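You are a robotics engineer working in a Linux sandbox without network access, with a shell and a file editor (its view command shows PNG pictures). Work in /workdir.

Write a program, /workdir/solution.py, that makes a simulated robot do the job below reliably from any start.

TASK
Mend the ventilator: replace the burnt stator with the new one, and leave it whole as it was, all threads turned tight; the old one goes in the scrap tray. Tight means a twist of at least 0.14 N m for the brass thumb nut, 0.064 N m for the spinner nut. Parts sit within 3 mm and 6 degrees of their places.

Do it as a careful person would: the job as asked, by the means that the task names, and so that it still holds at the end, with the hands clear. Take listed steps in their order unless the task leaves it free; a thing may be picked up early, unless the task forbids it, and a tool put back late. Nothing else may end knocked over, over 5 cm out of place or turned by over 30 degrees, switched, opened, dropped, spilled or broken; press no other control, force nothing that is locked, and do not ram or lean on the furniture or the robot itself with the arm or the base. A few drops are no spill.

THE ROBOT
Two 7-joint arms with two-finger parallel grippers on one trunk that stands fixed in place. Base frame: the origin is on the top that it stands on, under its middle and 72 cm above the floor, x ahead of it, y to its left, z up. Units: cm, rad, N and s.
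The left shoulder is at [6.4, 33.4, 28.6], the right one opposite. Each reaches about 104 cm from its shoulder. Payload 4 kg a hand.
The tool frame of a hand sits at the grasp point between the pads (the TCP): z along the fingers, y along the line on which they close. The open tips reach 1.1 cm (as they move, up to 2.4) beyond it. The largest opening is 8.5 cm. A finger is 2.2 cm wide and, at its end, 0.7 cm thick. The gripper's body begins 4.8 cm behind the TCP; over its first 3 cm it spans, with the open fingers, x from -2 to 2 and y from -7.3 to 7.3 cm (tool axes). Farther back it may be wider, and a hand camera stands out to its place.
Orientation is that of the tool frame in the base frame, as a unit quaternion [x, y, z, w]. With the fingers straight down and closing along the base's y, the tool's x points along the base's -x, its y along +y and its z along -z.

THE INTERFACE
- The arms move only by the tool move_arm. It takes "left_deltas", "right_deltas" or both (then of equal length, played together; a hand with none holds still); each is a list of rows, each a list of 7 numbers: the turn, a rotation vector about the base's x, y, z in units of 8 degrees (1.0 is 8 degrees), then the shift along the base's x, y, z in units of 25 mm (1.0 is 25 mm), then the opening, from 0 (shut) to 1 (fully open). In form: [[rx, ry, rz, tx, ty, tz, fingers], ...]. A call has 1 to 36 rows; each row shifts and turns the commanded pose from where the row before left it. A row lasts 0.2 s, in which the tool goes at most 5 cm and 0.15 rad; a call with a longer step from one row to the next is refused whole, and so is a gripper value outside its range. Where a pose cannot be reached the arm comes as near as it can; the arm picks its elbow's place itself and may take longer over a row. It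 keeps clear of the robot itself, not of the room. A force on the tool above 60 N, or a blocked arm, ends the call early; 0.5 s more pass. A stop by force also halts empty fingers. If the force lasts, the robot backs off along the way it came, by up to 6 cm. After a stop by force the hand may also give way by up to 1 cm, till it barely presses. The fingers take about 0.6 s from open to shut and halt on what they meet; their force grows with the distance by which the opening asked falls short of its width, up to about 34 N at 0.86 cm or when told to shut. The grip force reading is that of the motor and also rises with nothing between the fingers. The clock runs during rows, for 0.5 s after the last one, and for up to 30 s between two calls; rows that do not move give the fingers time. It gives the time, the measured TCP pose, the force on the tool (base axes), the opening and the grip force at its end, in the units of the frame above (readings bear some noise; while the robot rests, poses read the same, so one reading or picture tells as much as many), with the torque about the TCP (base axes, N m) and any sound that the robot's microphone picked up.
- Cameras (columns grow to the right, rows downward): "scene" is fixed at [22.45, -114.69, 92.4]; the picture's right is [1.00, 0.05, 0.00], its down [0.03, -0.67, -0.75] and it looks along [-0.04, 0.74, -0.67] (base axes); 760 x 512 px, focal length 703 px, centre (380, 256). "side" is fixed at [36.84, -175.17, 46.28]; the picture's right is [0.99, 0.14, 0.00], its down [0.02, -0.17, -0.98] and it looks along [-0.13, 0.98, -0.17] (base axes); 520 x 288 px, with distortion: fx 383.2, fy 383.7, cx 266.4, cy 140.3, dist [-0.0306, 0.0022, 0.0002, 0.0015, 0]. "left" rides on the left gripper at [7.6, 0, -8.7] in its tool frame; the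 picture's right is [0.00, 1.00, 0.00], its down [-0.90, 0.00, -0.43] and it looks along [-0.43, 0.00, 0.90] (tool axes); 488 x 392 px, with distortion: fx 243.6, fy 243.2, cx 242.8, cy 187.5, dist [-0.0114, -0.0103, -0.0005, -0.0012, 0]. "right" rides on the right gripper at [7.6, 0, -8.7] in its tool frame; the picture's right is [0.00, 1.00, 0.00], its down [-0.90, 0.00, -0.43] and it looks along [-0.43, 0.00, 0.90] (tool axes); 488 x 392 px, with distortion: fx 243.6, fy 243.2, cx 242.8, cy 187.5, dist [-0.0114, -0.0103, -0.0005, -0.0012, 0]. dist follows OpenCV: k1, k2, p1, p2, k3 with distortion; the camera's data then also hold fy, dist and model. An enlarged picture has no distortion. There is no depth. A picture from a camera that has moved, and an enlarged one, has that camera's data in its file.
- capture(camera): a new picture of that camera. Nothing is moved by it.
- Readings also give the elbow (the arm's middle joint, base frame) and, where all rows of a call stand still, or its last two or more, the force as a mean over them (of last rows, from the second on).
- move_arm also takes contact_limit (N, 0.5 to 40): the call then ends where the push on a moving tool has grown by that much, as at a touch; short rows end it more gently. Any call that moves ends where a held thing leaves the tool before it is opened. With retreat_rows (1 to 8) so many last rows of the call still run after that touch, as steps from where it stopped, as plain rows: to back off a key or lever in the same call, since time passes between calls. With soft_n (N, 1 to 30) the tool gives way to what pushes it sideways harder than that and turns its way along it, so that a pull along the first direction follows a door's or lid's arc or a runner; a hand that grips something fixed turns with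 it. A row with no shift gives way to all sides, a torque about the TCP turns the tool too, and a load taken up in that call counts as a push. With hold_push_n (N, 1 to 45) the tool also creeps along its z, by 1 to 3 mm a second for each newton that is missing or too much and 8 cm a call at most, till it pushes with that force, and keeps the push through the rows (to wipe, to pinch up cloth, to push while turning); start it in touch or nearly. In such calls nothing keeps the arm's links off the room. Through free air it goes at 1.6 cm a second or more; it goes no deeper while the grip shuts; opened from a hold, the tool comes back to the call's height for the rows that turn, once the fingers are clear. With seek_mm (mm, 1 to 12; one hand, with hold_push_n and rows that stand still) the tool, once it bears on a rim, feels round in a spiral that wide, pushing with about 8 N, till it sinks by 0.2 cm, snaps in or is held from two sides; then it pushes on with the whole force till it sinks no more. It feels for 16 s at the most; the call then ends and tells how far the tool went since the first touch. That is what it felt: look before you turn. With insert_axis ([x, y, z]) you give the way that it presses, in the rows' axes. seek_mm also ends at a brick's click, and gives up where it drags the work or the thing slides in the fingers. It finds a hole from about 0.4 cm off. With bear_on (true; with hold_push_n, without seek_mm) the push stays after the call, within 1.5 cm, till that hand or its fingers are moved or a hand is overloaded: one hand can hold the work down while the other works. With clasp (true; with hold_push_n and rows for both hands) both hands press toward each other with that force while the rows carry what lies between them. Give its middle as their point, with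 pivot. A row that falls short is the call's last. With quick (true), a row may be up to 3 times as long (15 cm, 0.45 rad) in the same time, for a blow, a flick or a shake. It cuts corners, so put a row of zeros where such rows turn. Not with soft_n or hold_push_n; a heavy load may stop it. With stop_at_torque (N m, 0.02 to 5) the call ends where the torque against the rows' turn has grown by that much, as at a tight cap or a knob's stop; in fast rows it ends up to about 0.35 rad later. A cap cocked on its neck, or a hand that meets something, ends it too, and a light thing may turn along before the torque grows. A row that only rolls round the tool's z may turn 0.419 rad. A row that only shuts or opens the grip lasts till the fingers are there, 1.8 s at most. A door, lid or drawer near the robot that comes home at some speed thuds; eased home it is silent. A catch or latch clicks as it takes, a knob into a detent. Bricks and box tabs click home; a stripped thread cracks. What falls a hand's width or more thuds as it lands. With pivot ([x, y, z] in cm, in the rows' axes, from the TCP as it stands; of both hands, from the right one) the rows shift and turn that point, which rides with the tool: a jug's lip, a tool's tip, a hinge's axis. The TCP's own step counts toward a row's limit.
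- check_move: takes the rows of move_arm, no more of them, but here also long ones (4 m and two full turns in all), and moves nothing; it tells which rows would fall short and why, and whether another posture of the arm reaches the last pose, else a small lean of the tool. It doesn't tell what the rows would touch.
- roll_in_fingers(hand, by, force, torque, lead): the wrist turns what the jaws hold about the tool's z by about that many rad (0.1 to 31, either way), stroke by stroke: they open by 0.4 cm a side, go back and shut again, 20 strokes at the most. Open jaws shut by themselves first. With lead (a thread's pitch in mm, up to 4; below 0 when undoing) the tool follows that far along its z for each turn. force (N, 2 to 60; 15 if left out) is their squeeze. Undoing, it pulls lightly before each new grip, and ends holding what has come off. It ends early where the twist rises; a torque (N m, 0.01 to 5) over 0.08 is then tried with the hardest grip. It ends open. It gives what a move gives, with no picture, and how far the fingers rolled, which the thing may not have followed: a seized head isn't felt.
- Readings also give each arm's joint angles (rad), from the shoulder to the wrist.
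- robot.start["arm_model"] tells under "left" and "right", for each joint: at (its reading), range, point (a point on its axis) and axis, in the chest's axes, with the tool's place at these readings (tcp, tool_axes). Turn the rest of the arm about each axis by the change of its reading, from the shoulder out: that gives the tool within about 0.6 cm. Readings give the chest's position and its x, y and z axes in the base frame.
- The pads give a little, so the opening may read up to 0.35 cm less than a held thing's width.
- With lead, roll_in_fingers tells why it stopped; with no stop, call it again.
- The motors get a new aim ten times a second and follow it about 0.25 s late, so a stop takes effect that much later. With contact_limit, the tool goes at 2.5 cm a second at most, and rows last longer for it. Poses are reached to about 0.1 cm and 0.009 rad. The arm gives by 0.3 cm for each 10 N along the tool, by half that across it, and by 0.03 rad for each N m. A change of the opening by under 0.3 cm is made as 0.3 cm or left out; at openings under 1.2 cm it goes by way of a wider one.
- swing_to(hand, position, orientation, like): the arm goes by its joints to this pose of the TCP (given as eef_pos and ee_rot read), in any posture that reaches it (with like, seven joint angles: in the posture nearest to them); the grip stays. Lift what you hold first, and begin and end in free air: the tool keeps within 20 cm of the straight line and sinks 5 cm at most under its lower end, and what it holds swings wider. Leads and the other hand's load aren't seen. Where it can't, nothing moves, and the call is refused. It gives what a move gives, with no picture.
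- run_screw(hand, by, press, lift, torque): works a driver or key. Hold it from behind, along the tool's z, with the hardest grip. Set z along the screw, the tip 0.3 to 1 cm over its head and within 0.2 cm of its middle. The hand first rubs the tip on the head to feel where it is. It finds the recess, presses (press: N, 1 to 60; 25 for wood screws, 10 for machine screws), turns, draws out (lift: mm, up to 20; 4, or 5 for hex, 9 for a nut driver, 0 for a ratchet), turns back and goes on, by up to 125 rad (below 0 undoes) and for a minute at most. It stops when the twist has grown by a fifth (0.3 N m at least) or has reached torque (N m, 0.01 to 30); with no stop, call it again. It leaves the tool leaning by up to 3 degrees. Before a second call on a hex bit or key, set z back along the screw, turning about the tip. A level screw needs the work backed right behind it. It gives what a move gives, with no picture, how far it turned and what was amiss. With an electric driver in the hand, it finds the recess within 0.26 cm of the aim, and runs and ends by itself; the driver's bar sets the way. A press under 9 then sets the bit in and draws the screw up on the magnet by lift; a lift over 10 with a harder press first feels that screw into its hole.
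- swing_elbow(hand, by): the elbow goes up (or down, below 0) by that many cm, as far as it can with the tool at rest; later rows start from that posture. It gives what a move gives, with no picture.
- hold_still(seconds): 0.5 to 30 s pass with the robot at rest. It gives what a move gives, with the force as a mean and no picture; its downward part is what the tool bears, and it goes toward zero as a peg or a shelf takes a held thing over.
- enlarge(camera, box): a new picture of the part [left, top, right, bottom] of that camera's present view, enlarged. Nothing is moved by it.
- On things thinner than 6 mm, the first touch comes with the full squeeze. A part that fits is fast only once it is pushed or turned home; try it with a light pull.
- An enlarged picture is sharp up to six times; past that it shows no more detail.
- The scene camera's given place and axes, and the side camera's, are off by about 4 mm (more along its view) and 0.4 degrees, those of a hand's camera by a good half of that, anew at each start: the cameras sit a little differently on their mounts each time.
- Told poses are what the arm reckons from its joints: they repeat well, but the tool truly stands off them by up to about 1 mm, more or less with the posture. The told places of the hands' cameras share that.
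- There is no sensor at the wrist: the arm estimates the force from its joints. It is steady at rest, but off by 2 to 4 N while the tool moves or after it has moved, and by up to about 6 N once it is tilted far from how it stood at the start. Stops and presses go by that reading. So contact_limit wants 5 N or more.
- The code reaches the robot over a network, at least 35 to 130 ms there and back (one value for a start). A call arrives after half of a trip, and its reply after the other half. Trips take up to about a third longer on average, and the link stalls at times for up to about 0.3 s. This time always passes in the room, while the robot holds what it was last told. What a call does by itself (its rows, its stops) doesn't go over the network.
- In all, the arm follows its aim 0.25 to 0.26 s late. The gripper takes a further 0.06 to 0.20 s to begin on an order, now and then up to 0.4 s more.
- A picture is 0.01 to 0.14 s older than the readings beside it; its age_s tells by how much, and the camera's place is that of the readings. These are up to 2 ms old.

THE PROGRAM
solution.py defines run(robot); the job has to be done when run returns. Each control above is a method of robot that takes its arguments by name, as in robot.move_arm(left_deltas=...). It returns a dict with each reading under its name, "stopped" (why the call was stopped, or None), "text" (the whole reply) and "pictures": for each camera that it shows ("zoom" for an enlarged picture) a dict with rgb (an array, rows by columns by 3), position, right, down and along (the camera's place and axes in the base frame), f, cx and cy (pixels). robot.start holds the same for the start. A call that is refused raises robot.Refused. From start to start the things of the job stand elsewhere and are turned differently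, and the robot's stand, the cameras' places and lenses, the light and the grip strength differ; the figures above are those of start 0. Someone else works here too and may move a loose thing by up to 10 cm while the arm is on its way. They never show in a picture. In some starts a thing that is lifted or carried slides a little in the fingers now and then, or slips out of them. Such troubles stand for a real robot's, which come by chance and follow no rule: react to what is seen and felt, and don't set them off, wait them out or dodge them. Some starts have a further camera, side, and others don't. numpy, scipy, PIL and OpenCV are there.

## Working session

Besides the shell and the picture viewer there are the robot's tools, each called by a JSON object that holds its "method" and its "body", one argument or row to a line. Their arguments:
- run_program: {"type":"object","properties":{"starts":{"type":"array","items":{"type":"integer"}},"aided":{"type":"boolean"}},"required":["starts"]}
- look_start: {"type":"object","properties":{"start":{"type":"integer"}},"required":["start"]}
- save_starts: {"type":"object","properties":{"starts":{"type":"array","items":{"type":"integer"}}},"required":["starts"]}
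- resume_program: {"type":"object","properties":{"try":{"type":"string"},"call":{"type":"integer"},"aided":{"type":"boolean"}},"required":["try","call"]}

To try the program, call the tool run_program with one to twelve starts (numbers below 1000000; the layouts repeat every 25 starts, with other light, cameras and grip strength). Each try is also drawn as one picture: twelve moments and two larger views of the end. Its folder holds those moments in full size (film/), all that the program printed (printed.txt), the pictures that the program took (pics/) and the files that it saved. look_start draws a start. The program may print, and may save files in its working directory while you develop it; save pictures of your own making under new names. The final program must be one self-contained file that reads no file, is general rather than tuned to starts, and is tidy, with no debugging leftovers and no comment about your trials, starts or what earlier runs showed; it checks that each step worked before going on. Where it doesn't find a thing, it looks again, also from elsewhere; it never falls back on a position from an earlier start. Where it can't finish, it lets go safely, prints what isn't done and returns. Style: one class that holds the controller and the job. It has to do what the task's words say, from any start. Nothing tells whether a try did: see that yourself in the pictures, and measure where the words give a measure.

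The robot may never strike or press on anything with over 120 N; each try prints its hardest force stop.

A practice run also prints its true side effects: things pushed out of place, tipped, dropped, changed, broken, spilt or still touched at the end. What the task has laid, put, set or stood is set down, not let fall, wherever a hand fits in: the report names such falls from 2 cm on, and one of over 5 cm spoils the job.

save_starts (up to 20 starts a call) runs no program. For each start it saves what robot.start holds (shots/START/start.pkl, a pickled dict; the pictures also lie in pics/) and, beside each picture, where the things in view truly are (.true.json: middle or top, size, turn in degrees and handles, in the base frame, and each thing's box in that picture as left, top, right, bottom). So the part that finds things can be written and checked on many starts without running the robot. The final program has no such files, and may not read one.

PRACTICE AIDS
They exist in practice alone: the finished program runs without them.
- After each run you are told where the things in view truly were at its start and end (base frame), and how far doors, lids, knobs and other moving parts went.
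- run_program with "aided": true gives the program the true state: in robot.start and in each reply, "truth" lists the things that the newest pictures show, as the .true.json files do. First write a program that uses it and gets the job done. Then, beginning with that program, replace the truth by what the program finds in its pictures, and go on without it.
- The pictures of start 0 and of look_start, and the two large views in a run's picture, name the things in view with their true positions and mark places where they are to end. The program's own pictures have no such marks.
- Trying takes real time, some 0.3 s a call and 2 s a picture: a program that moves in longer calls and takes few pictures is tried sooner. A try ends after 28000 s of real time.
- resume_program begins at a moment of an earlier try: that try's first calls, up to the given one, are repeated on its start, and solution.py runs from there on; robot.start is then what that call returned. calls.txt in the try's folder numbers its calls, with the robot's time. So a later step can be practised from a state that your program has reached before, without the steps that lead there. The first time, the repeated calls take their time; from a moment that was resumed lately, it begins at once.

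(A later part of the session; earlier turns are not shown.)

```bash
cd /workdir && ls && wc -l src/*.py dev/*.py && cat src/10_head.py src/20_arm.py
```

```text
dev
pics
runs
shots
solution.py
src
start0
   110 src/10_head.py
   225 src/20_arm.py
   206 src/30_move.py
   118 src/40_see.py
    92 src/45_fit.py
   118 src/47_find.py
   149 src/50_survey.py
   231 src/60_handle.py
   260 src/70_job.py
    55 dev/aid.py
    75 dev/base.py
    17 dev/d.py
    17 dev/ds.py
    22 dev/e1.py
    29 dev/e2.py
    26 dev/e3.py
    20 dev/e4.py
    34 dev/exp.py
   117 dev/fake.py
    28 dev/kin.py
    16 dev/mont.py
    21 dev/off.py
    24 dev/ortho.py
    26 dev/plot.py
    27 dev/sph.py
     5 dev/sub.py
    17 dev/t1.py
    31 dev/t2.py
     9 dev/t3.py
    34 dev/t4.py
    15 dev/t5.py
    17 dev/t6.py
    29 dev/t7.py
    14 dev/t8.py
    22 dev/t9.py
    70 dev/tap.py
    20 dev/tv.py
  2346 total
"""Mend the ventilator: swap its burnt stator for the new one and build it up again.

Lengths are in cm and angles in degrees, unless a name or a comment says otherwise.
A pose is a place and a rotation matrix; a part's place is the middle of its underside.
"""
from itertools import combinations, product
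from types import SimpleNamespace

import cv2
import numpy as np
from scipy import ndimage
from scipy.optimize import least_squares, minimize
from scipy.sparse.csgraph import dijkstra
from scipy.spatial.transform import Rotation


class Mender:
    """The controller and the job."""

    HANDS = ("left", "right")
    UP = np.array([0.0, 0.0, 1.0])
    FULL_GAP = 8.5
    CAMERA_AT = np.array([7.6, 0.0, -8.6])
    # The mast between the arms, as spheres: x, y, z, radius.
    MAST = np.array([(0, 0, 2.5, 5.2)]
                    + [(x, y, 9.8, 1.9) for x in (-8, -5, -2, 1, 4, 6.5) for y in (-1.7, 1.7)]
                    + [(-0.27 * (z - 10), 0, z, 2.3) for z in range(12, 80, 3)])
    BENCH_LOW, BENCH_HIGH, CELL = np.array([-30.0, -85.0]), np.array([45.0, 85.0]), 0.5

    # The ventilator. seat: height of a part's underside when it is built in; width: between the
    # fingers; hold and floor: the height at which they take it and the lowest that they may reach;
    # period: the turn after which it looks the same; leans: how the hand may lean at the motor.
    PARTS = {kind: SimpleNamespace(**dict(zip(
        ("seat", "height", "radius", "width", "hold", "floor", "period", "leans"), row))) for kind, row in {
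        "spinner": (13.8, 2.3, 1.6, 3.2, 0.9, 0.25, 30, (0,)),
        "impeller": (10.4, 3.4, 9.4, 3.96, 3.1, 2.43, 360, (0, -18, 18)),
        "collar": (8.8, 1.4, 1.05, 2.12, 0.9, 0.22, 30, (0,)),
        "nut": (7.4, 1.8, 1.1, 2.2, 1.3, 0.69, 30, (0, 6, -6)),
        "shell": (5.2, 3.6, 4.9, 2.12, 3.1, 2.42, 180, (0,)),
        "stator": (2.15, 4.3, 4.9, 7.4, 2.0, 1.35, 90, (-60, -47))}.items()}
    # Threads: turns from first catch to tight, rise per turn, the hand's sweep, twist to tighten in N m.
    THREADS = {"spinner": SimpleNamespace(turns=3.0, pitch=0.08, sweep=120.0, twist=0.11),
               "nut": SimpleNamespace(turns=6.0, pitch=0.1, sweep=96.0, twist=0.24)}
    STUDS = {"first nut": np.array([2.93, -2.93, 0.0]), "second nut": np.array([-2.93, 2.93, 0.0])}
    BASE_TOP, STUD_TOP, SHAFT_TOP, CLEAR, TRAY_FLOOR = 2.3, 8.8, 13.8, 15.2, 0.4
    BLADE_GAP, KEY_PLAY = 42.0, 19.0
    # Edges to be seen, as upright prisms: x, y, radius, bottom, top and, if not round, the half
    # lengths of the straight sides. One without height is a hole's mouth or a flat disc.
    SHAPES = {
        "spinner": [(0, 0, 1.57, 0.0, 1.3)],
        "impeller": [(0, 0, 2.0, 1.9, 3.4), (0, 0, 0.28, 3.4, 3.4)],
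        "collar": [(0, 0, 1.05, 0.0, 1.4), (0, 0, 0.53, 1.4, 1.4), (0, 0, 0.53, 0.0, 0.0)],
        "nut": [(0, 0, 1.03, 0.7, 1.8), (0, 0, 0.33, 1.8, 1.8), (0, 0, 0.33, 0.0, 0.0)],
        "shell": [(0, 0, 3.68, 0.0, 2.22), (0, 0, 1.08, 2.2, 3.6)]
                 + [(x, -x, radius, 2.2, 2.2) for x in (-2.95, 2.95) for radius in (0.73, 0.35)]
                 + [(2.4 * np.cos(angle), 2.4 * np.sin(angle), 0.44, 2.2, 2.2) for angle in np.radians(range(45, 405, 60))],
        "stator": [(0, 0, 0.64, 1.3, 3.11, 3.03, 3.03)] + [(x, y, 0.37, 3.11, 3.11) for x in (-2.93, 2.93) for y in (-2.93, 2.93)],
        "tray": [(0, 0, 1.2, 2.53, 2.53, 5.76, 5.76)],
        "base": [(0, 0, 0.05, 0.0, 2.3, 6.45, 7.47), (0, 0, 1.57, 13.8, 15.1), (0, 0, 2.0, 13.8, 13.8)]
                + [(x, y, 0.4, 2.35, 2.35) for x in (-5.32, 5.32) for y in (-6.33, 6.33)],
        "studs": [(x, -x, *rod) for x in (-2.95, 2.95) for rod in ((0.29, 5.3, 8.68), (0.2, 8.8, 8.8))]
                 + [(0, 0, 1.95, 5.55, 5.55), (0, 0, 0.7, 6.0, 6.0)],
        "stud": [(0, 0, 0.29, 7.4, 8.7), (0, 0, 0.2, 8.8, 8.8), (0, 0, 0.74, 7.4, 7.4)],
        "shaft": [(0, 0, 0.4, 10.2, 12.4), (0, 0, 0.24, 12.4, 13.67), (0, 0, 0.15, 13.8, 13.8)]}
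    DOME = (0.6, 1.72)  # the spinner's cap: height of its sphere's middle, and radius
    # tint and leeway: colour, as the difference from the bench's; shade: dark or bright; ring and level: where
    # on the thing that colour shows; beyond: the radius from which it no longer does; field: the radius
    # of a close look; sure: the least agreement with its edges that counts as seeing it.
    LOOKS = {kind: SimpleNamespace(**dict(zip(
        ("tint", "leeway", "shade", "ring", "level", "beyond", "field", "sure"), row))) for kind, row in {
        "spinner": ((-0.09, -0.39), (0.09, 0.14), 1, (0.0, 1.4), 1.3, 2.3, 3.2, 0.26),
        "impeller": ((-0.85, -0.53), (0.55, 0.3), 0, (0.0, 8.0), 1.3, 11.0, 4.4, 0.38),
        "collar": ((-0.11, -0.47), (0.12, 0.19), -1, (0.5, 1.0), 1.2, 1.7, 2.7, 0.4),
        "nut": ((0.11, 0.5), (0.14, 0.32), 0, (0.3, 1.0), 1.6, 1.7, 2.7, 0.36),
        "shell": ((-0.12, -0.48), (0.09, 0.14), 1, (0.0, 3.5), 2.0, 5.2, 6.4, 0.38),
        "burnt stator": ((-0.03, -0.42), (0.15, 0.19), -1, (2.4, 3.6), 3.2, 5.6, 6.4, 0.34),
        "new stator": ((0.62, 0.35), (0.4, 0.5), 0, (2.3, 3.1), 3.9, 4.0, 6.4, 0.34),
        "tray": ((0.7, -0.5), (0.4, 0.3), 0, (0.0, 7.0), 1.6, 10.5, 12.0, 0.25)}.items()}

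    class Slipped(Exception):
        """The part has left the fingers."""

    class Blocked(Exception):
        """The arm cannot get to a pose."""

    def __init__(self, robot):
        self.robot = robot
        self.now = robot.start
        chest = np.array(self.now["chest position"], float)
        self.arm = {}
        for hand, side in zip(self.HANDS, (1, -1)):
            model = robot.start["arm_model"][hand]
            axes = np.array(model["axis"], float)
            self.arm[hand] = SimpleNamespace(
                at=np.array(model["at"]), range=np.array(model["range"]),
                points=np.array(model["point"]) + chest,
                axes=axes / np.linalg.norm(axes, axis=1, keepdims=True),
                tcp=np.array(model["tcp"]) + chest,
                tool=Rotation.from_matrix(np.array(model["tool_axes"]).T).as_matrix(),
                side=side, home=(np.array([38.0, 55.0 * side, 32.0]), self.tool(34 * side)),
                aim=self.pose(hand), gap=self.now[hand + "_finger_gap"], mount=np.zeros(6), held=None, barred=[],
                tint=np.array([0.14, 0.56]))
        for hand, arm in self.arm.items():
            arm.resting = self.spheres(hand, self.postures(hand, arm.home[0][None], arm.home[1][None])[0])
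        self.cells = self.grid(self.BENCH_LOW, self.BENCH_HIGH, self.CELL)
        self.bare = np.zeros(self.cells.shape[:2], bool)
        self.columns, self.bounds, self.front = np.zeros((0, 4)), np.array([-68.0, 68.0]), self.BENCH_HIGH[0]
        self.things, self.seats, self.built = {}, {}, set()
        self.worker, self.helper = self.HANDS

    # ------------------------------------------------------------------ geometry

    @staticmethod
    def spin(angle):
        """Rotation about the vertical; an array of angles gives an array of them."""
        return Rotation.from_rotvec(np.multiply.outer(angle, [0.0, 0.0, 1.0]), degrees=True).as_matrix()

    @staticmethod
    def heading(angle):
        return np.array([np.cos(np.radians(angle)), np.sin(np.radians(angle)), 0.0])

    @staticmethod
    def bearing(vector):
        return float(np.degrees(np.arctan2(vector[1], vector[0])))

    @staticmethod
    def wrap(angle, period=360.0):
        return (angle + period / 2) % period - period / 2

    @classmethod
    def yaw(cls, pose):
        return cls.bearing(pose[1][:, 1]) - 90.0

    @staticmethod
    def compose(outer, inner):
        return outer[0] + outer[1] @ inner[0], outer[1] @ inner[1]

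    @staticmethod
    def invert(pose):
        return -pose[1].T @ pose[0], pose[1].T

    @classmethod
    def tool(cls, yaw, lean=0.0):
        """Fingers down, camera toward yaw; the hand leans toward (+) or away from (-) the camera."""
        tip = Rotation.from_euler("y", lean, degrees=True).as_matrix()
        return cls.spin(yaw) @ tip @ np.diag([1.0, -1.0, -1.0])

    @staticmethod
    def tip(gap):
        """How far the finger tips reach beyond the TCP at this opening."""
        return float(np.sqrt(5.715 ** 2 - (gap / 2 - 0.49) ** 2) - 3.25)

    @staticmethod
    def kind(name):
        return name.split()[-1]

    def part(self, name):
        return self.PARTS[self.kind(name)]

    # ------------------------------------------------------------------ arm model

    def pose(self, hand):
        return (np.array(self.now[hand + "_eef_pos"], float),
                Rotation.from_quat(self.now[hand + "_ee_rot"]).as_matrix())

    def joints(self, hand):
        return np.array(self.now[hand + "_joint angles"], float)

    def hand_yaw(self, hand):
        return self.yaw(self.arm[hand].aim) + 180.0

    def other(self, hand):
        return self.HANDS[1 - self.HANDS.index(hand)]

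    def chain(self, hand, q):
        """Tool poses, joint points and joint axes for a batch of postures."""
        arm = self.arm[hand]
        turn, shift = np.tile(np.eye(3), (len(q), 1, 1)), np.zeros((len(q), 3))
        points, axes = [], []
        for point, axis, angle in zip(arm.points, arm.axes, (q - arm.at).T):
            points.append(turn @ point + shift)
            axes.append(turn @ axis)
            step = Rotation.from_rotvec(axes[-1] * angle[:, None]).as_matrix()
            turn = step @ turn
            shift = np.einsum("nij,nj->ni", step, shift - points[-1]) + points[-1]
        return turn @ arm.tcp + shift, turn @ arm.tool, np.stack(points, 1), np.stack(axes, 1)

    def solve(self, hand, places, turns, seeds, rounds=25):
        """Postures for a batch of tool poses, and which of the poses they reach."""
        low, high = self.arm[hand].range.T + np.array([[0.05], [-0.05]])
        q = np.array(seeds, float)
        for _ in range(rounds):
            place, turn, points, axes = self.chain(hand, q)
            twist = Rotation.from_matrix(turns @ turn.transpose(0, 2, 1)).as_rotvec()
            error = np.hstack([places - place, 30 * twist])
            reached = np.linalg.norm(error, axis=1) < 0.1
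            if reached.all():
                break
            jacobian = np.concatenate([np.cross(axes, place[:, None] - points), 30 * axes], 2)
            for _ in range(2):
                square = jacobian.transpose(0, 2, 1) @ jacobian + 4 * np.eye(6)
                step = (jacobian @ np.linalg.solve(square, error[..., None]))[..., 0]
                jacobian[((q <= low) & (step < 0)) | ((q >= high) & (step > 0))] = 0.0
            step *= 0.4 / np.maximum(0.4, np.abs(step).max(1, keepdims=True))
            q = np.clip(q + step, low, high)
        return q, reached

    def spare(self, hand, q):
        """How far the joints are from their ends, in rad; the elbow's swivel can make up for the last one."""
        low, high = self.arm[hand].range.T
        return np.minimum(np.minimum(q - low, high - q)[:, :6].min(1), 1.2 - np.abs(np.sin(q[:, 1]) * q[:, 2]))

    def wrists(self, hand, places, turns):
        """The wrist's middle, seen from the shoulder, for a batch of tool poses."""
        arm = self.arm[hand]
        return places - np.linalg.norm(arm.tcp - arm.points[5]) * turns[:, :, 2] - arm.points[1]

    def postures(self, hand, places, turns):
        """Elbow-up postures for a batch of tool poses, found from a straight, unturned arm."""
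        wrists = self.wrists(hand, places, turns)
        seeds = np.tile([0.0, 0.45, 0.0, 1.7, 0.0, 1.0, 0.0], (len(places), 1))
        seeds[:, 0] = np.arctan2(wrists[:, 1], wrists[:, 0]) * np.sign(self.arm[hand].axes[0, 2])
        _, turn, _, axes = self.chain(hand, seeds)
        swivel = Rotation.from_matrix(turns @ turn.transpose(0, 2, 1)).as_quat(canonical=True)
        seeds[:, 6] = np.clip(2 * np.arctan2((swivel[:, :3] * axes[:, 6]).sum(1), swivel[:, 3]), -3, 3)
        q, reached = self.solve(hand, places, turns, seeds)
        wound = np.flatnonzero(np.abs(q[:, 6]) > 2.99)
        if len(wound):
            seeds = q[wound] * [1, 1, 1, 1, 1, 1, -1]
            other, found = self.solve(hand, places[wound], turns[wound], seeds)
            better = found & (~reached[wound] | (np.abs(other[:, 2]) < np.abs(q[wound, 2])))
            q[wound[better]], reached[wound[better]] = other[better], True
        return q, reached

    def body(self, hand, q, gap):
        """Spheres round the hand and round the links, for a batch of postures."""
        half, tip = gap / 2, self.tip(gap)
        side = [(0, half + 0.4, tip - 1.1, 1.1), (0, half + 0.7, tip - 2.9, 1.3),
                (0, half + 1.5, tip - 4.9, 1.9), (0, 3.7 + 0.42 * half, tip - 7.4, 1.7),
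                (0, 5.0 + 0.22 * half, -9.0, 1.7), (6.0, 2.6, -15.6, 2.6)]
        balls = np.array(side + [(x, -y, z, r) for x, y, z, r in side]
                         + [(0, 0, -7.4, 2.8), (0, 0, -11, 4.0), (8.3, 0, -10.1, 2.1), (-4.3, 0, -11, 1.9),
                            (0, 0, -15, 4.2), (0, 0, -19, 4.4), (0, 0, -23, 4.4), (0, 0, -27, 4.8)])
        place, turn, points, _ = self.chain(hand, q)
        centres = place[:, None] + balls[:, :3] @ turn.transpose(0, 2, 1)
        along = np.linspace(0, 1, 7)[None, :, None]
        links = np.concatenate([points[:, a, None] * (1 - along) + points[:, b, None] * along
                                for a, b in ((1, 3), (3, 5))], 1)
        return (centres, balls[:, 3]), (links, np.repeat([6.0, 5.0], 7))

    def spheres(self, hand, q=None, gap=FULL_GAP):
        """The arm in these postures, or as it stands now, as spheres: x, y, z, radius."""
        if q is None:
            q, gap = self.joints(hand)[None], self.now[hand + "_finger_gap"]
        return np.vstack([np.c_[centres.reshape(-1, 3), np.tile(radii, len(q))]
                          for centres, radii in self.body(hand, q, gap)])

    def load(self, hand, q):
        """Spheres round the held part, for a batch of postures."""
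        held = self.arm[hand].held
        part = self.part(held.name)
        ring = [self.heading(angle) * (part.radius - part.height / 2) for angle in range(0, 360, 24)]
        balls = held.pose[0] + (np.array(ring + [np.zeros(3)]) + self.UP * part.height / 2) @ held.pose[1].T
        place, turn = self.chain(hand, q)[:2]
        return place[:, None] + balls @ turn.transpose(0, 2, 1), np.full(len(balls), part.height / 2)

    @staticmethod
    def apart(centres, radii, balls):
        distance = np.linalg.norm(centres[:, :, None] - balls[:, :3], axis=3)
        return (distance - radii[:, None] - balls[:, 3]).min((1, 2))

    @staticmethod
    def above(centres, radii, columns):
        """Least distance from spheres to upright columns (x, y, radius, top)."""
        out = np.linalg.norm(centres[:, :, None, :2] - columns[:, :2], axis=3) - columns[:, 2]
        over = centres[:, :, None, 2] - columns[:, 3]
        distance = np.hypot(np.maximum(out, 0), np.maximum(over, 0)) + np.minimum(np.maximum(out, over), 0)
        return (distance - radii[:, None]).min((1, 2))

    def outline(self, name):
        """A known thing as upright columns: x, y, radius, top."""
        kind, (place, turn) = self.kind(name), self.things[name]
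        if kind == "base":
            shape = [(x, y, 2.2, self.BASE_TOP) for x in (-4.6, -1.5, 1.5, 4.6) for y in (-5.6, -2.8, 0, 2.8, 5.6)]
        elif kind == "rotor":
            shape = [(0, 0, 3.7, 6.0), (0, 0, 0.5, self.SHAFT_TOP)]
            shape += [(*stud[:2], 0.5, self.STUD_TOP) for stud in self.STUDS.values()]
        elif kind == "tray":
            shape = [(*(self.spin(side) @ [6.6, along, 0])[:2], 0.7, 2.5)
                     for side in (0, 90, 180, 270) for along in np.arange(-6.4, 6.5, 1.6)] + [(0, 0, 6.5, -2.0)]
        elif kind == "stator":
            shape = [(0, 0, 3.7, 4.3)] + [(x, y, 1.3, 3.2) for x in (-2.5, 2.5) for y in (-2.5, 2.5)]
        else:
            part = self.part(name)
            shape = [(0, 0, part.radius, min(part.height, 2.3)), (0, 0, part.width / 2, part.height)]
        shape = np.array(shape, float)
        return np.c_[place[:2] + shape[:, :2] @ turn[:2, :2].T, shape[:, 2], place[2] + shape[:, 3]]

    def obstacles(self, skip=()):
        """Columns for the arms' feet, for known things and for whatever else stands on the bench."""
        feet = [(*arm.points[0, :2], 4.8, 30.0) for arm in self.arm.values()]
        return np.vstack([feet, self.columns] + [self.outline(name) for name in self.things if name not in skip])

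    def clearance(self, hand, q, gap, skip=(), rival=None):
        """Free room round the arm and its load for a batch of postures."""
        robot = np.vstack([self.MAST + [0, 0, 0, 0.7], self.spheres(self.other(hand)) if rival is None else rival])
        columns, room = self.obstacles(skip), []
        for batch in np.array_split(q, 1 + len(q) // 30):
            (centres, radii), (links, thick) = self.body(hand, batch, gap)
            own = np.linalg.norm(centres[:, :, None] - links[:, None, :3], axis=3) - radii[:, None] - thick[0]
            gaps = [self.above(centres, radii, columns), self.apart(centres, radii, robot),
                    self.apart(links, thick, robot), own.min((1, 2)) - 0.5,
                    (centres[:, :, 2] - radii).min(1) + 1.5, links[:, :, 0].min(1) + 18.0,
                    (np.ptp(self.bounds) / 2 - np.abs(centres[:, :, 1] - self.bounds.mean()) - radii).min(1)]
            if self.arm[hand].held:
                gaps += [self.above(*self.load(hand, batch), columns), self.apart(*self.load(hand, batch), robot)]
            room.append(np.min(gaps, axis=0))
        return np.concatenate(room)

    def ease(self, hand, places, turns, gap, skip=(), rival=None):
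        """How well the arm can take each of these poses: 0 at best, minus infinity where it cannot."""
        ease = np.full(len(places), -np.inf)
        span = np.linalg.norm(self.wrists(hand, places, turns), axis=1)
        usable = (span > 26.0) & (span < 71.5)
        for place, turn in self.arm[hand].barred:
            usable &= (np.linalg.norm(places - place, axis=1) > 3.0) | (np.abs(turns - turn).max((1, 2)) > 0.2)
        index = np.flatnonzero(usable)
        if len(index):
            q, reached = self.postures(hand, places[index], turns[index])
            spare = self.spare(hand, q)
            room = self.clearance(hand, q, gap, skip, self.arm[self.other(hand)].resting if rival is None else rival)
            cost = (3.0 - np.minimum(room, 3.0)) + 3 * np.maximum(0.6 - spare, 0) + 0.15 * np.abs(q[:, 6])
            ease[index] = np.where(reached & (room > 0.3) & (spare > 0.12), -cost, -np.inf)
        return ease
```

```bash
cd /workdir && cat src/30_move.py src/40_see.py
```

```text
    # ------------------------------------------------------------------ motion

    @staticmethod
    def between(start, end, stride=4.0, sweep=8.4):
        """Evenly spaced poses on the straight way from one pose to another, without the first."""
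        shift = end[0] - start[0]
        twist = Rotation.from_matrix(end[1] @ start[1].T).as_rotvec()
        count = int(max(1, np.ceil(np.linalg.norm(shift) / stride),
                        np.ceil(np.degrees(np.linalg.norm(twist)) / sweep)))
        return [(start[0] + shift * part, Rotation.from_rotvec(twist * part).as_matrix() @ start[1])
                for part in np.arange(1, count + 1) / count]

    def rows(self, hand, steps):
        """(place, turn, gap) steps as the argument that move_arm takes."""
        rows, (place, turn) = [], self.arm[hand].aim
        for new_place, new_turn, gap in steps:
            twist = Rotation.from_matrix(new_turn @ turn.T).as_rotvec(degrees=True)
            rows.append(np.r_[twist / 8, (new_place - place) / 2.5, np.clip(gap / self.FULL_GAP, 0, 1)].round(7).tolist())
            place, turn = new_place, new_turn
        return {hand + "_deltas": rows}

    def play(self, hand, steps, **options):
        """Run (place, turn, gap) steps. Returns whether all of them were done."""
        arm = self.arm[hand]
        for first in range(0, len(steps), 36):
            start, chunk = arm.aim, steps[first:first + 36]
            self.now = self.robot.move_arm(**self.rows(hand, chunk), **options)
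            arm.aim, arm.gap = chunk[-1][:2], chunk[-1][2]
            cut_short = bool(self.now["stopped"]) or "out of reach" in self.now["text"]
            if cut_short:
                arm.aim = self.stopped_at(hand, start[0], arm.aim[0])
            self.check_hold(hand)
            if cut_short:
                return False
        return True

    def stopped_at(self, hand, start, end):
        """The commanded pose after a call that ended early: on its line, as far as the tool got."""
        place, turn = self.pose(hand)
        way = (end - start) / max(np.linalg.norm(end - start), 1e-9)
        on_line = start + way * ((place - start) @ way)
        aimed = self.arm[hand].aim[1]
        if np.linalg.norm(on_line - place) > 0.3 or Rotation.from_matrix(aimed @ turn.T).magnitude() > 0.03:
            return place, turn
        return on_line, aimed

    def check_hold(self, hand):
        """Raise Slipped when the fingers have closed on the place where the part was."""
        held = self.arm[hand].held
        if held and self.now[hand + "_finger_gap"] < self.part(held.name).width - 0.7:
            self.release(hand)
            raise self.Slipped(held.name)

    def release(self, hand):
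        """Book the held part as standing where the hand has it now."""
        arm = self.arm[hand]
        place, turn = self.compose(self.pose(hand), arm.held.pose)
        self.things[arm.held.name] = place, self.spin(self.yaw((place, turn)))
        arm.held = None

    def glide(self, hand, *poses, gap=None, stride=4.0, **options):
        """Straight moves through these poses."""
        arm = self.arm[hand]
        gap = arm.gap if gap is None else gap
        steps, start = [], arm.aim
        for end in poses:
            steps += [(*pose, gap) for pose in self.between(start, end, stride)]
            start = end
        return self.play(hand, steps, **options)

    def shift(self, hand, by, **options):
        place, turn = self.arm[hand].aim
        return self.glide(hand, (place + by, turn), **options)

    def settle(self, hand, pose):
        """Creep onto a pose until the readings agree with it."""
        for _ in range(3):
            error = pose[0] - self.pose(hand)[0]
            if np.linalg.norm(error[:2]) < 0.045 or np.linalg.norm(error) > 0.4:
                break
            self.shift(hand, 0.8 * error)

    def grip(self, hand, gap):
        """Drive the fingers to an opening and return the opening that they reach."""
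        self.play(hand, [(*self.arm[hand].aim, gap)])
        return self.now[hand + "_finger_gap"]

    def sweep(self, hand, start, end):
        """The postures on the way from one to another when all joints turn evenly."""
        fine = np.linspace(start, end, 12)
        length = np.linalg.norm(np.diff(self.chain(hand, fine)[0], axis=0), axis=1).sum()
        return np.linspace(start, end, 2 + int(max(length / 2.0, np.abs(end - start).max() / 0.12)))

    def waypoints(self, hand, goal):
        """The present and the goal's posture, then postures above and beside both and out in the open."""
        arm = self.arm[hand]
        ends = [self.solve(hand, arm.aim[0][None], arm.aim[1][None], self.joints(hand)[None])[0],
                self.postures(hand, goal[0][None], goal[1][None])[0]]
        nodes = list(ends)
        shifts = np.array([(0, 0, 5), (0, 0, 10), (0, 0, 17), (6, 0, 8), (12, 0, 16),
                           (3, 7, 10), (3, -7, 10), (14, 10, 18), (14, -10, 18)])
        hubs = np.array(list(product((28, 42), np.arange(-15, 60, 18) * arm.side, (32,))))
        for (place, turn), q in zip((arm.aim, goal), ends):
            near = self.solve(hand, place + shifts, np.tile(turn, (len(shifts), 1, 1)), np.tile(q, (len(shifts), 1)))
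            far = self.postures(hand, hubs, np.tile(turn, (len(hubs), 1, 1)))
            nodes += [found[reached & (self.spare(hand, found) > 0.15)] for found, reached in (near, far)]
        return np.vstack(nodes)

    def route(self, hand, goal, gap, failed):
        """The legs, as postures, of the shortest clear way to a pose; none where there is no way."""
        nodes = self.waypoints(hand, goal)
        room = self.clearance(hand, nodes, gap)
        usable = (room > 0.5) | (np.arange(len(nodes)) < 2)
        nodes, room = nodes[usable], room[usable]
        places = self.chain(hand, nodes)[0]
        cost = 6.0 + np.linalg.norm(places[:, None] - places, axis=2) + 8 * np.abs(nodes[:, None] - nodes).max(2)
        for leg in failed:
            cost[np.ix_(*(np.abs(nodes - end).max(1) < 0.35 for end in leg[[0, -1]]))] = 0.0
        legs = {}
        while room[1] > -0.4:
            before = dijkstra(cost, indices=0, return_predecessors=True)[1]
            if before[1] < 0:
                break
            stops = [1]
            while stops[0]:
                stops.insert(0, before[stops[0]])
            pairs = list(zip(stops, stops[1:]))
            for a, b in (pair for pair in pairs if pair not in legs):
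                leg = self.sweep(hand, nodes[a], nodes[b])
                ramp = 0.1 * np.arange(len(leg)) - 0.3
                needed = np.minimum(1.3, np.minimum(room[a] + ramp, room[b] + ramp[::-1]))
                if (self.clearance(hand, leg, gap) < needed).any():
                    cost[a, b] = 0.0
                    break
                legs[a, b] = leg
            else:
                return [legs[pair] for pair in pairs]
        return []

    def follow(self, hand, leg, gap, goal=None):
        """Lead the tool along the poses of these postures, in stretches that keep the elbow up."""
        poses = list(zip(*self.chain(hand, leg[1:])[:2]))
        poses = (poses[:-1] + [goal or poses[-1]])[::-1][::1 if self.arm[hand].held else 2][::-1]
        count = min(len(poses), 1 + int(max(np.ptp(leg[:, 0]) / 0.9, len(poses) / 36)))
        for stretch in np.array_split(np.arange(len(poses)), count):
            stretch = [poses[index] for index in stretch]
            if not (self.reaches(hand, stretch) and self.glide(hand, *stretch, gap=gap, stride=4.9)):
                return False
            self.raise_elbow(hand)
        return True

    def reaches(self, hand, poses):
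        """Ask the robot whether straight moves through these poses are within its reach."""
        steps = [(*pose, self.arm[hand].gap) for pose in poses]
        return "fall short" not in self.robot.check_move(**self.rows(hand, steps))["text"]

    def travel(self, hand, goal, gap=None):
        """Go through free air to a pose, in the posture that suits it."""
        arm, failed = self.arm[hand], []
        gap = arm.gap if gap is None else gap
        self.raise_elbow(hand)
        for attempt in range(7):
            legs = self.route(hand, goal, self.now[hand + "_finger_gap"] if arm.held else gap, failed)
            for leg in legs:
                if not self.follow(hand, leg, gap, goal if leg is legs[-1] else None):
                    failed.append(leg)
                    break
            else:
                if legs:
                    return
            if (attempt == 3 or not legs) and not self.unwind(hand):
                break
        arm.barred.append(goal)
        raise self.Blocked("the %s arm has no clear way" % hand)

    def unwind(self, hand):
        """Get out of an awkward posture by a swing in the open. Returns whether the posture changed."""
        arm = self.arm[hand]
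        if np.abs(self.postures(hand, arm.aim[0][None], arm.aim[1][None])[0] - self.joints(hand)).max() < 0.6:
            return False
        place, turn = arm.aim
        ways = [(np.r_[place[:2], max(place[2], 32.0)], turn), (np.array([max(place[0], 40.0), place[1], 34.0]), turn)]
        if not (self.reaches(hand, ways) and self.glide(hand, *ways)):
            return False
        like = self.postures(hand, ways[1][0][None], turn[None])[0][0]
        try:
            self.now = self.robot.swing_to(hand=hand, position=ways[1][0].tolist(), like=like.tolist(),
                                           orientation=Rotation.from_matrix(turn).as_quat().tolist())
        except self.robot.Refused:
            return False
        arm.aim = self.pose(hand)
        self.check_hold(hand)
        return True

    def raise_elbow(self, hand):
        """Bring the elbow back up when it has wandered sideways."""
        if abs(np.sin(self.joints(hand)[1:3]).prod()) > 0.14:
            self.now = self.robot.swing_elbow(hand=hand, by=25.0)
            self.check_hold(hand)

    def rest(self, hand):
        """Take an empty hand out to its side, clear of the bench and of the other arm."""
        arm = self.arm[hand]
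        if np.linalg.norm(arm.aim[0] - arm.home[0]) > 1.0:
            self.travel(hand, arm.home, self.FULL_GAP)

    # ------------------------------------------------------------------ pictures

    def view(self, picture, hand=None, mount=None):
        """A picture with its camera, corrected for how a hand's camera sits on its mount."""
        axes = Rotation.from_matrix(np.stack([picture["right"], picture["down"], picture["along"]], 1)).as_matrix()
        if mount is None:
            mount = self.arm[hand].mount if hand else np.zeros(6)
        return SimpleNamespace(
            picture=picture, hand=hand, rgb=picture["rgb"], eye=picture["position"] + axes @ mount[:3],
            axes=axes @ Rotation.from_rotvec(mount[3:], degrees=True).as_matrix(),
            f=np.array([picture["f"], picture.get("fy", picture["f"])]),
            centre=np.array([picture["cx"], picture["cy"]]) - 0.5, dist=picture.get("dist"), slopes={})

    @staticmethod
    def distort(view, flat):
        if view.dist is None:
            return flat
        k1, k2, p1, p2, k3 = view.dist
        x, y = np.moveaxis(np.clip(flat, -1.5, 1.5), -1, 0)
        r2 = x * x + y * y
        scale = 1 + r2 * (k1 + r2 * (k2 + r2 * k3))
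        return np.stack([x * scale + 2 * p1 * x * y + p2 * (r2 + 2 * x * x),
                         y * scale + 2 * p2 * x * y + p1 * (r2 + 2 * y * y)], -1)

    @classmethod
    def project(cls, view, points):
        local = (np.asarray(points, float) - view.eye) @ view.axes
        return view.centre + view.f * cls.distort(view, local[..., :2] / np.maximum(local[..., 2:], 1e-3))

    @classmethod
    def land(cls, view, pixels, height):
        """Where the rays through these pixels meet the level plane at a height."""
        flat = seen = (pixels - view.centre) / view.f
        for _ in range(5):
            flat = flat + seen - cls.distort(view, flat)
        rays = np.concatenate([flat, np.ones_like(flat[..., :1])], -1) @ view.axes.T
        return view.eye + rays * (height - view.eye[2]) / rays[..., 2:]

    @staticmethod
    def sample(image, pixels):
        """Values of an image at a two-dimensional array of pixels; zero outside it."""
        pixels = np.clip(pixels, -9, 9999).astype(np.float32)
        return cv2.remap(image, pixels[..., 0], pixels[..., 1], cv2.INTER_LINEAR)

    @staticmethod
    def grid(low, high, step, height=0.0):
        x, y = np.meshgrid(*(np.arange(a, b, step) for a, b in zip(low[:2], high[:2])), indexing="ij")
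        return np.stack([x, y, np.full_like(x, height, dtype=float)], -1)

    def pause(self, hand):
        """Let the arm come to rest."""
        self.now = self.robot.hold_still(seconds=0.5)
        self.check_hold(hand)

    def snap(self, hand):
        self.pause(hand)
        return self.view(self.robot.capture(camera=hand)["pictures"][hand], hand)

    def zoom(self, hand, middle, radius):
        """An enlarged picture of what lies within a radius of a point."""
        self.pause(hand)
        start = self.robot.start
        lens = self.view(start["pictures"][hand], hand)
        then = np.array(start[hand + "_eef_pos"]), Rotation.from_quat(start[hand + "_ee_rot"]).as_matrix()
        point = self.compose(then, self.compose(self.invert(self.pose(hand)), (middle, np.eye(3))))[0]
        size = np.array(lens.rgb.shape[1::-1])
        half = size * np.clip(radius * lens.f[0] / np.linalg.norm(point - lens.eye) / size[1], 1 / 12, 1 / 2)
        pixel = np.clip(self.project(lens, point), half, size - half)
        box = np.r_[pixel - half, pixel + half].round().astype(int).tolist()
        return self.view(self.robot.enlarge(camera=hand, box=box)["pictures"]["zoom"], hand)

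    @staticmethod
    def tints(view):
        """Per pixel: log ratios red over green and green over blue, and log brightness."""
        light = np.log(cv2.GaussianBlur(view.rgb.astype(np.float32), (0, 0), 1.0) + 8)
        return light[..., 0] - light[..., 1], light[..., 1] - light[..., 2], light.mean(2)

    def bench_mask(self, view):
        """The pixels that show the bare, yellow bench."""
        red, yellow, _ = self.tints(view)
        likely = (yellow > 0.38) & (red > -0.02) & (red < 0.32)
        if likely.mean() < 0.02:
            return np.zeros(red.shape, np.float32)
        near = (np.abs(red - np.median(red[likely])) < 0.065) & (np.abs(yellow - np.median(yellow[likely])) < 0.17)
        return ndimage.binary_opening(ndimage.binary_closing(near, iterations=2), iterations=2).astype(np.float32)

    def calibrate(self, hand, views):
        """Find the camera's true seat on the hand: all its pictures must agree on the bench's grain."""
        step = 0.14
        ground = self.grid(self.BENCH_LOW, self.BENCH_HIGH, step)
        plans, matches = [], []
        for view in views:
            pixels, light = self.project(view, ground), self.tints(view)[2]
            bare = self.sample(self.bench_mask(view), pixels) > 0.99
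            flat = self.sample(light, pixels)
            grain = np.clip(128 + 600 * (flat - cv2.GaussianBlur(flat, (0, 0), 5)), 0, 255).astype(np.uint8)
            close = np.linalg.norm(ground - view.eye, axis=2) < 1.5 * view.eye[2]
            plans.append((view, grain, ndimage.binary_erosion(bare & close, iterations=12)))
        for (one, grain, bare), (two, other_grain, other_bare) in combinations(plans, 2):
            marks = cv2.goodFeaturesToTrack(grain, 120, 0.03, 10, mask=(bare & other_bare).astype(np.uint8), blockSize=9)
            if marks is None:
                continue
            moved, _, _ = cv2.calcOpticalFlowPyrLK(grain, other_grain, marks, None, winSize=(19, 19), maxLevel=1)
            back, _, _ = cv2.calcOpticalFlowPyrLK(other_grain, grain, moved, None, winSize=(19, 19), maxLevel=1)
            good = np.linalg.norm(back - marks, axis=2)[:, 0] < 0.4
            spots = [ground[0, 0] + np.c_[found[good, 0, ::-1] * step, np.zeros(good.sum())] for found in (marks, moved)]
            matches.append([(view.picture, self.project(view, spot)) for view, spot in zip((one, two), spots)])

        def misfit(mount):
            ends = [[self.land(self.view(picture, mount=mount), pixels, 0.0) for picture, pixels in pair] for pair in matches]
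            return np.concatenate([((a - b)[:, :2] / 0.05).ravel() for a, b in ends] + [mount / 0.3])

        mount = self.arm[hand].mount
        for scale in (6.0, 1.0):
            mount = least_squares(misfit, mount, loss="cauchy", f_scale=scale).x
        self.arm[hand].mount = mount
        return int((np.abs(misfit(mount)[:-6]) < 2).sum() / 2)
```

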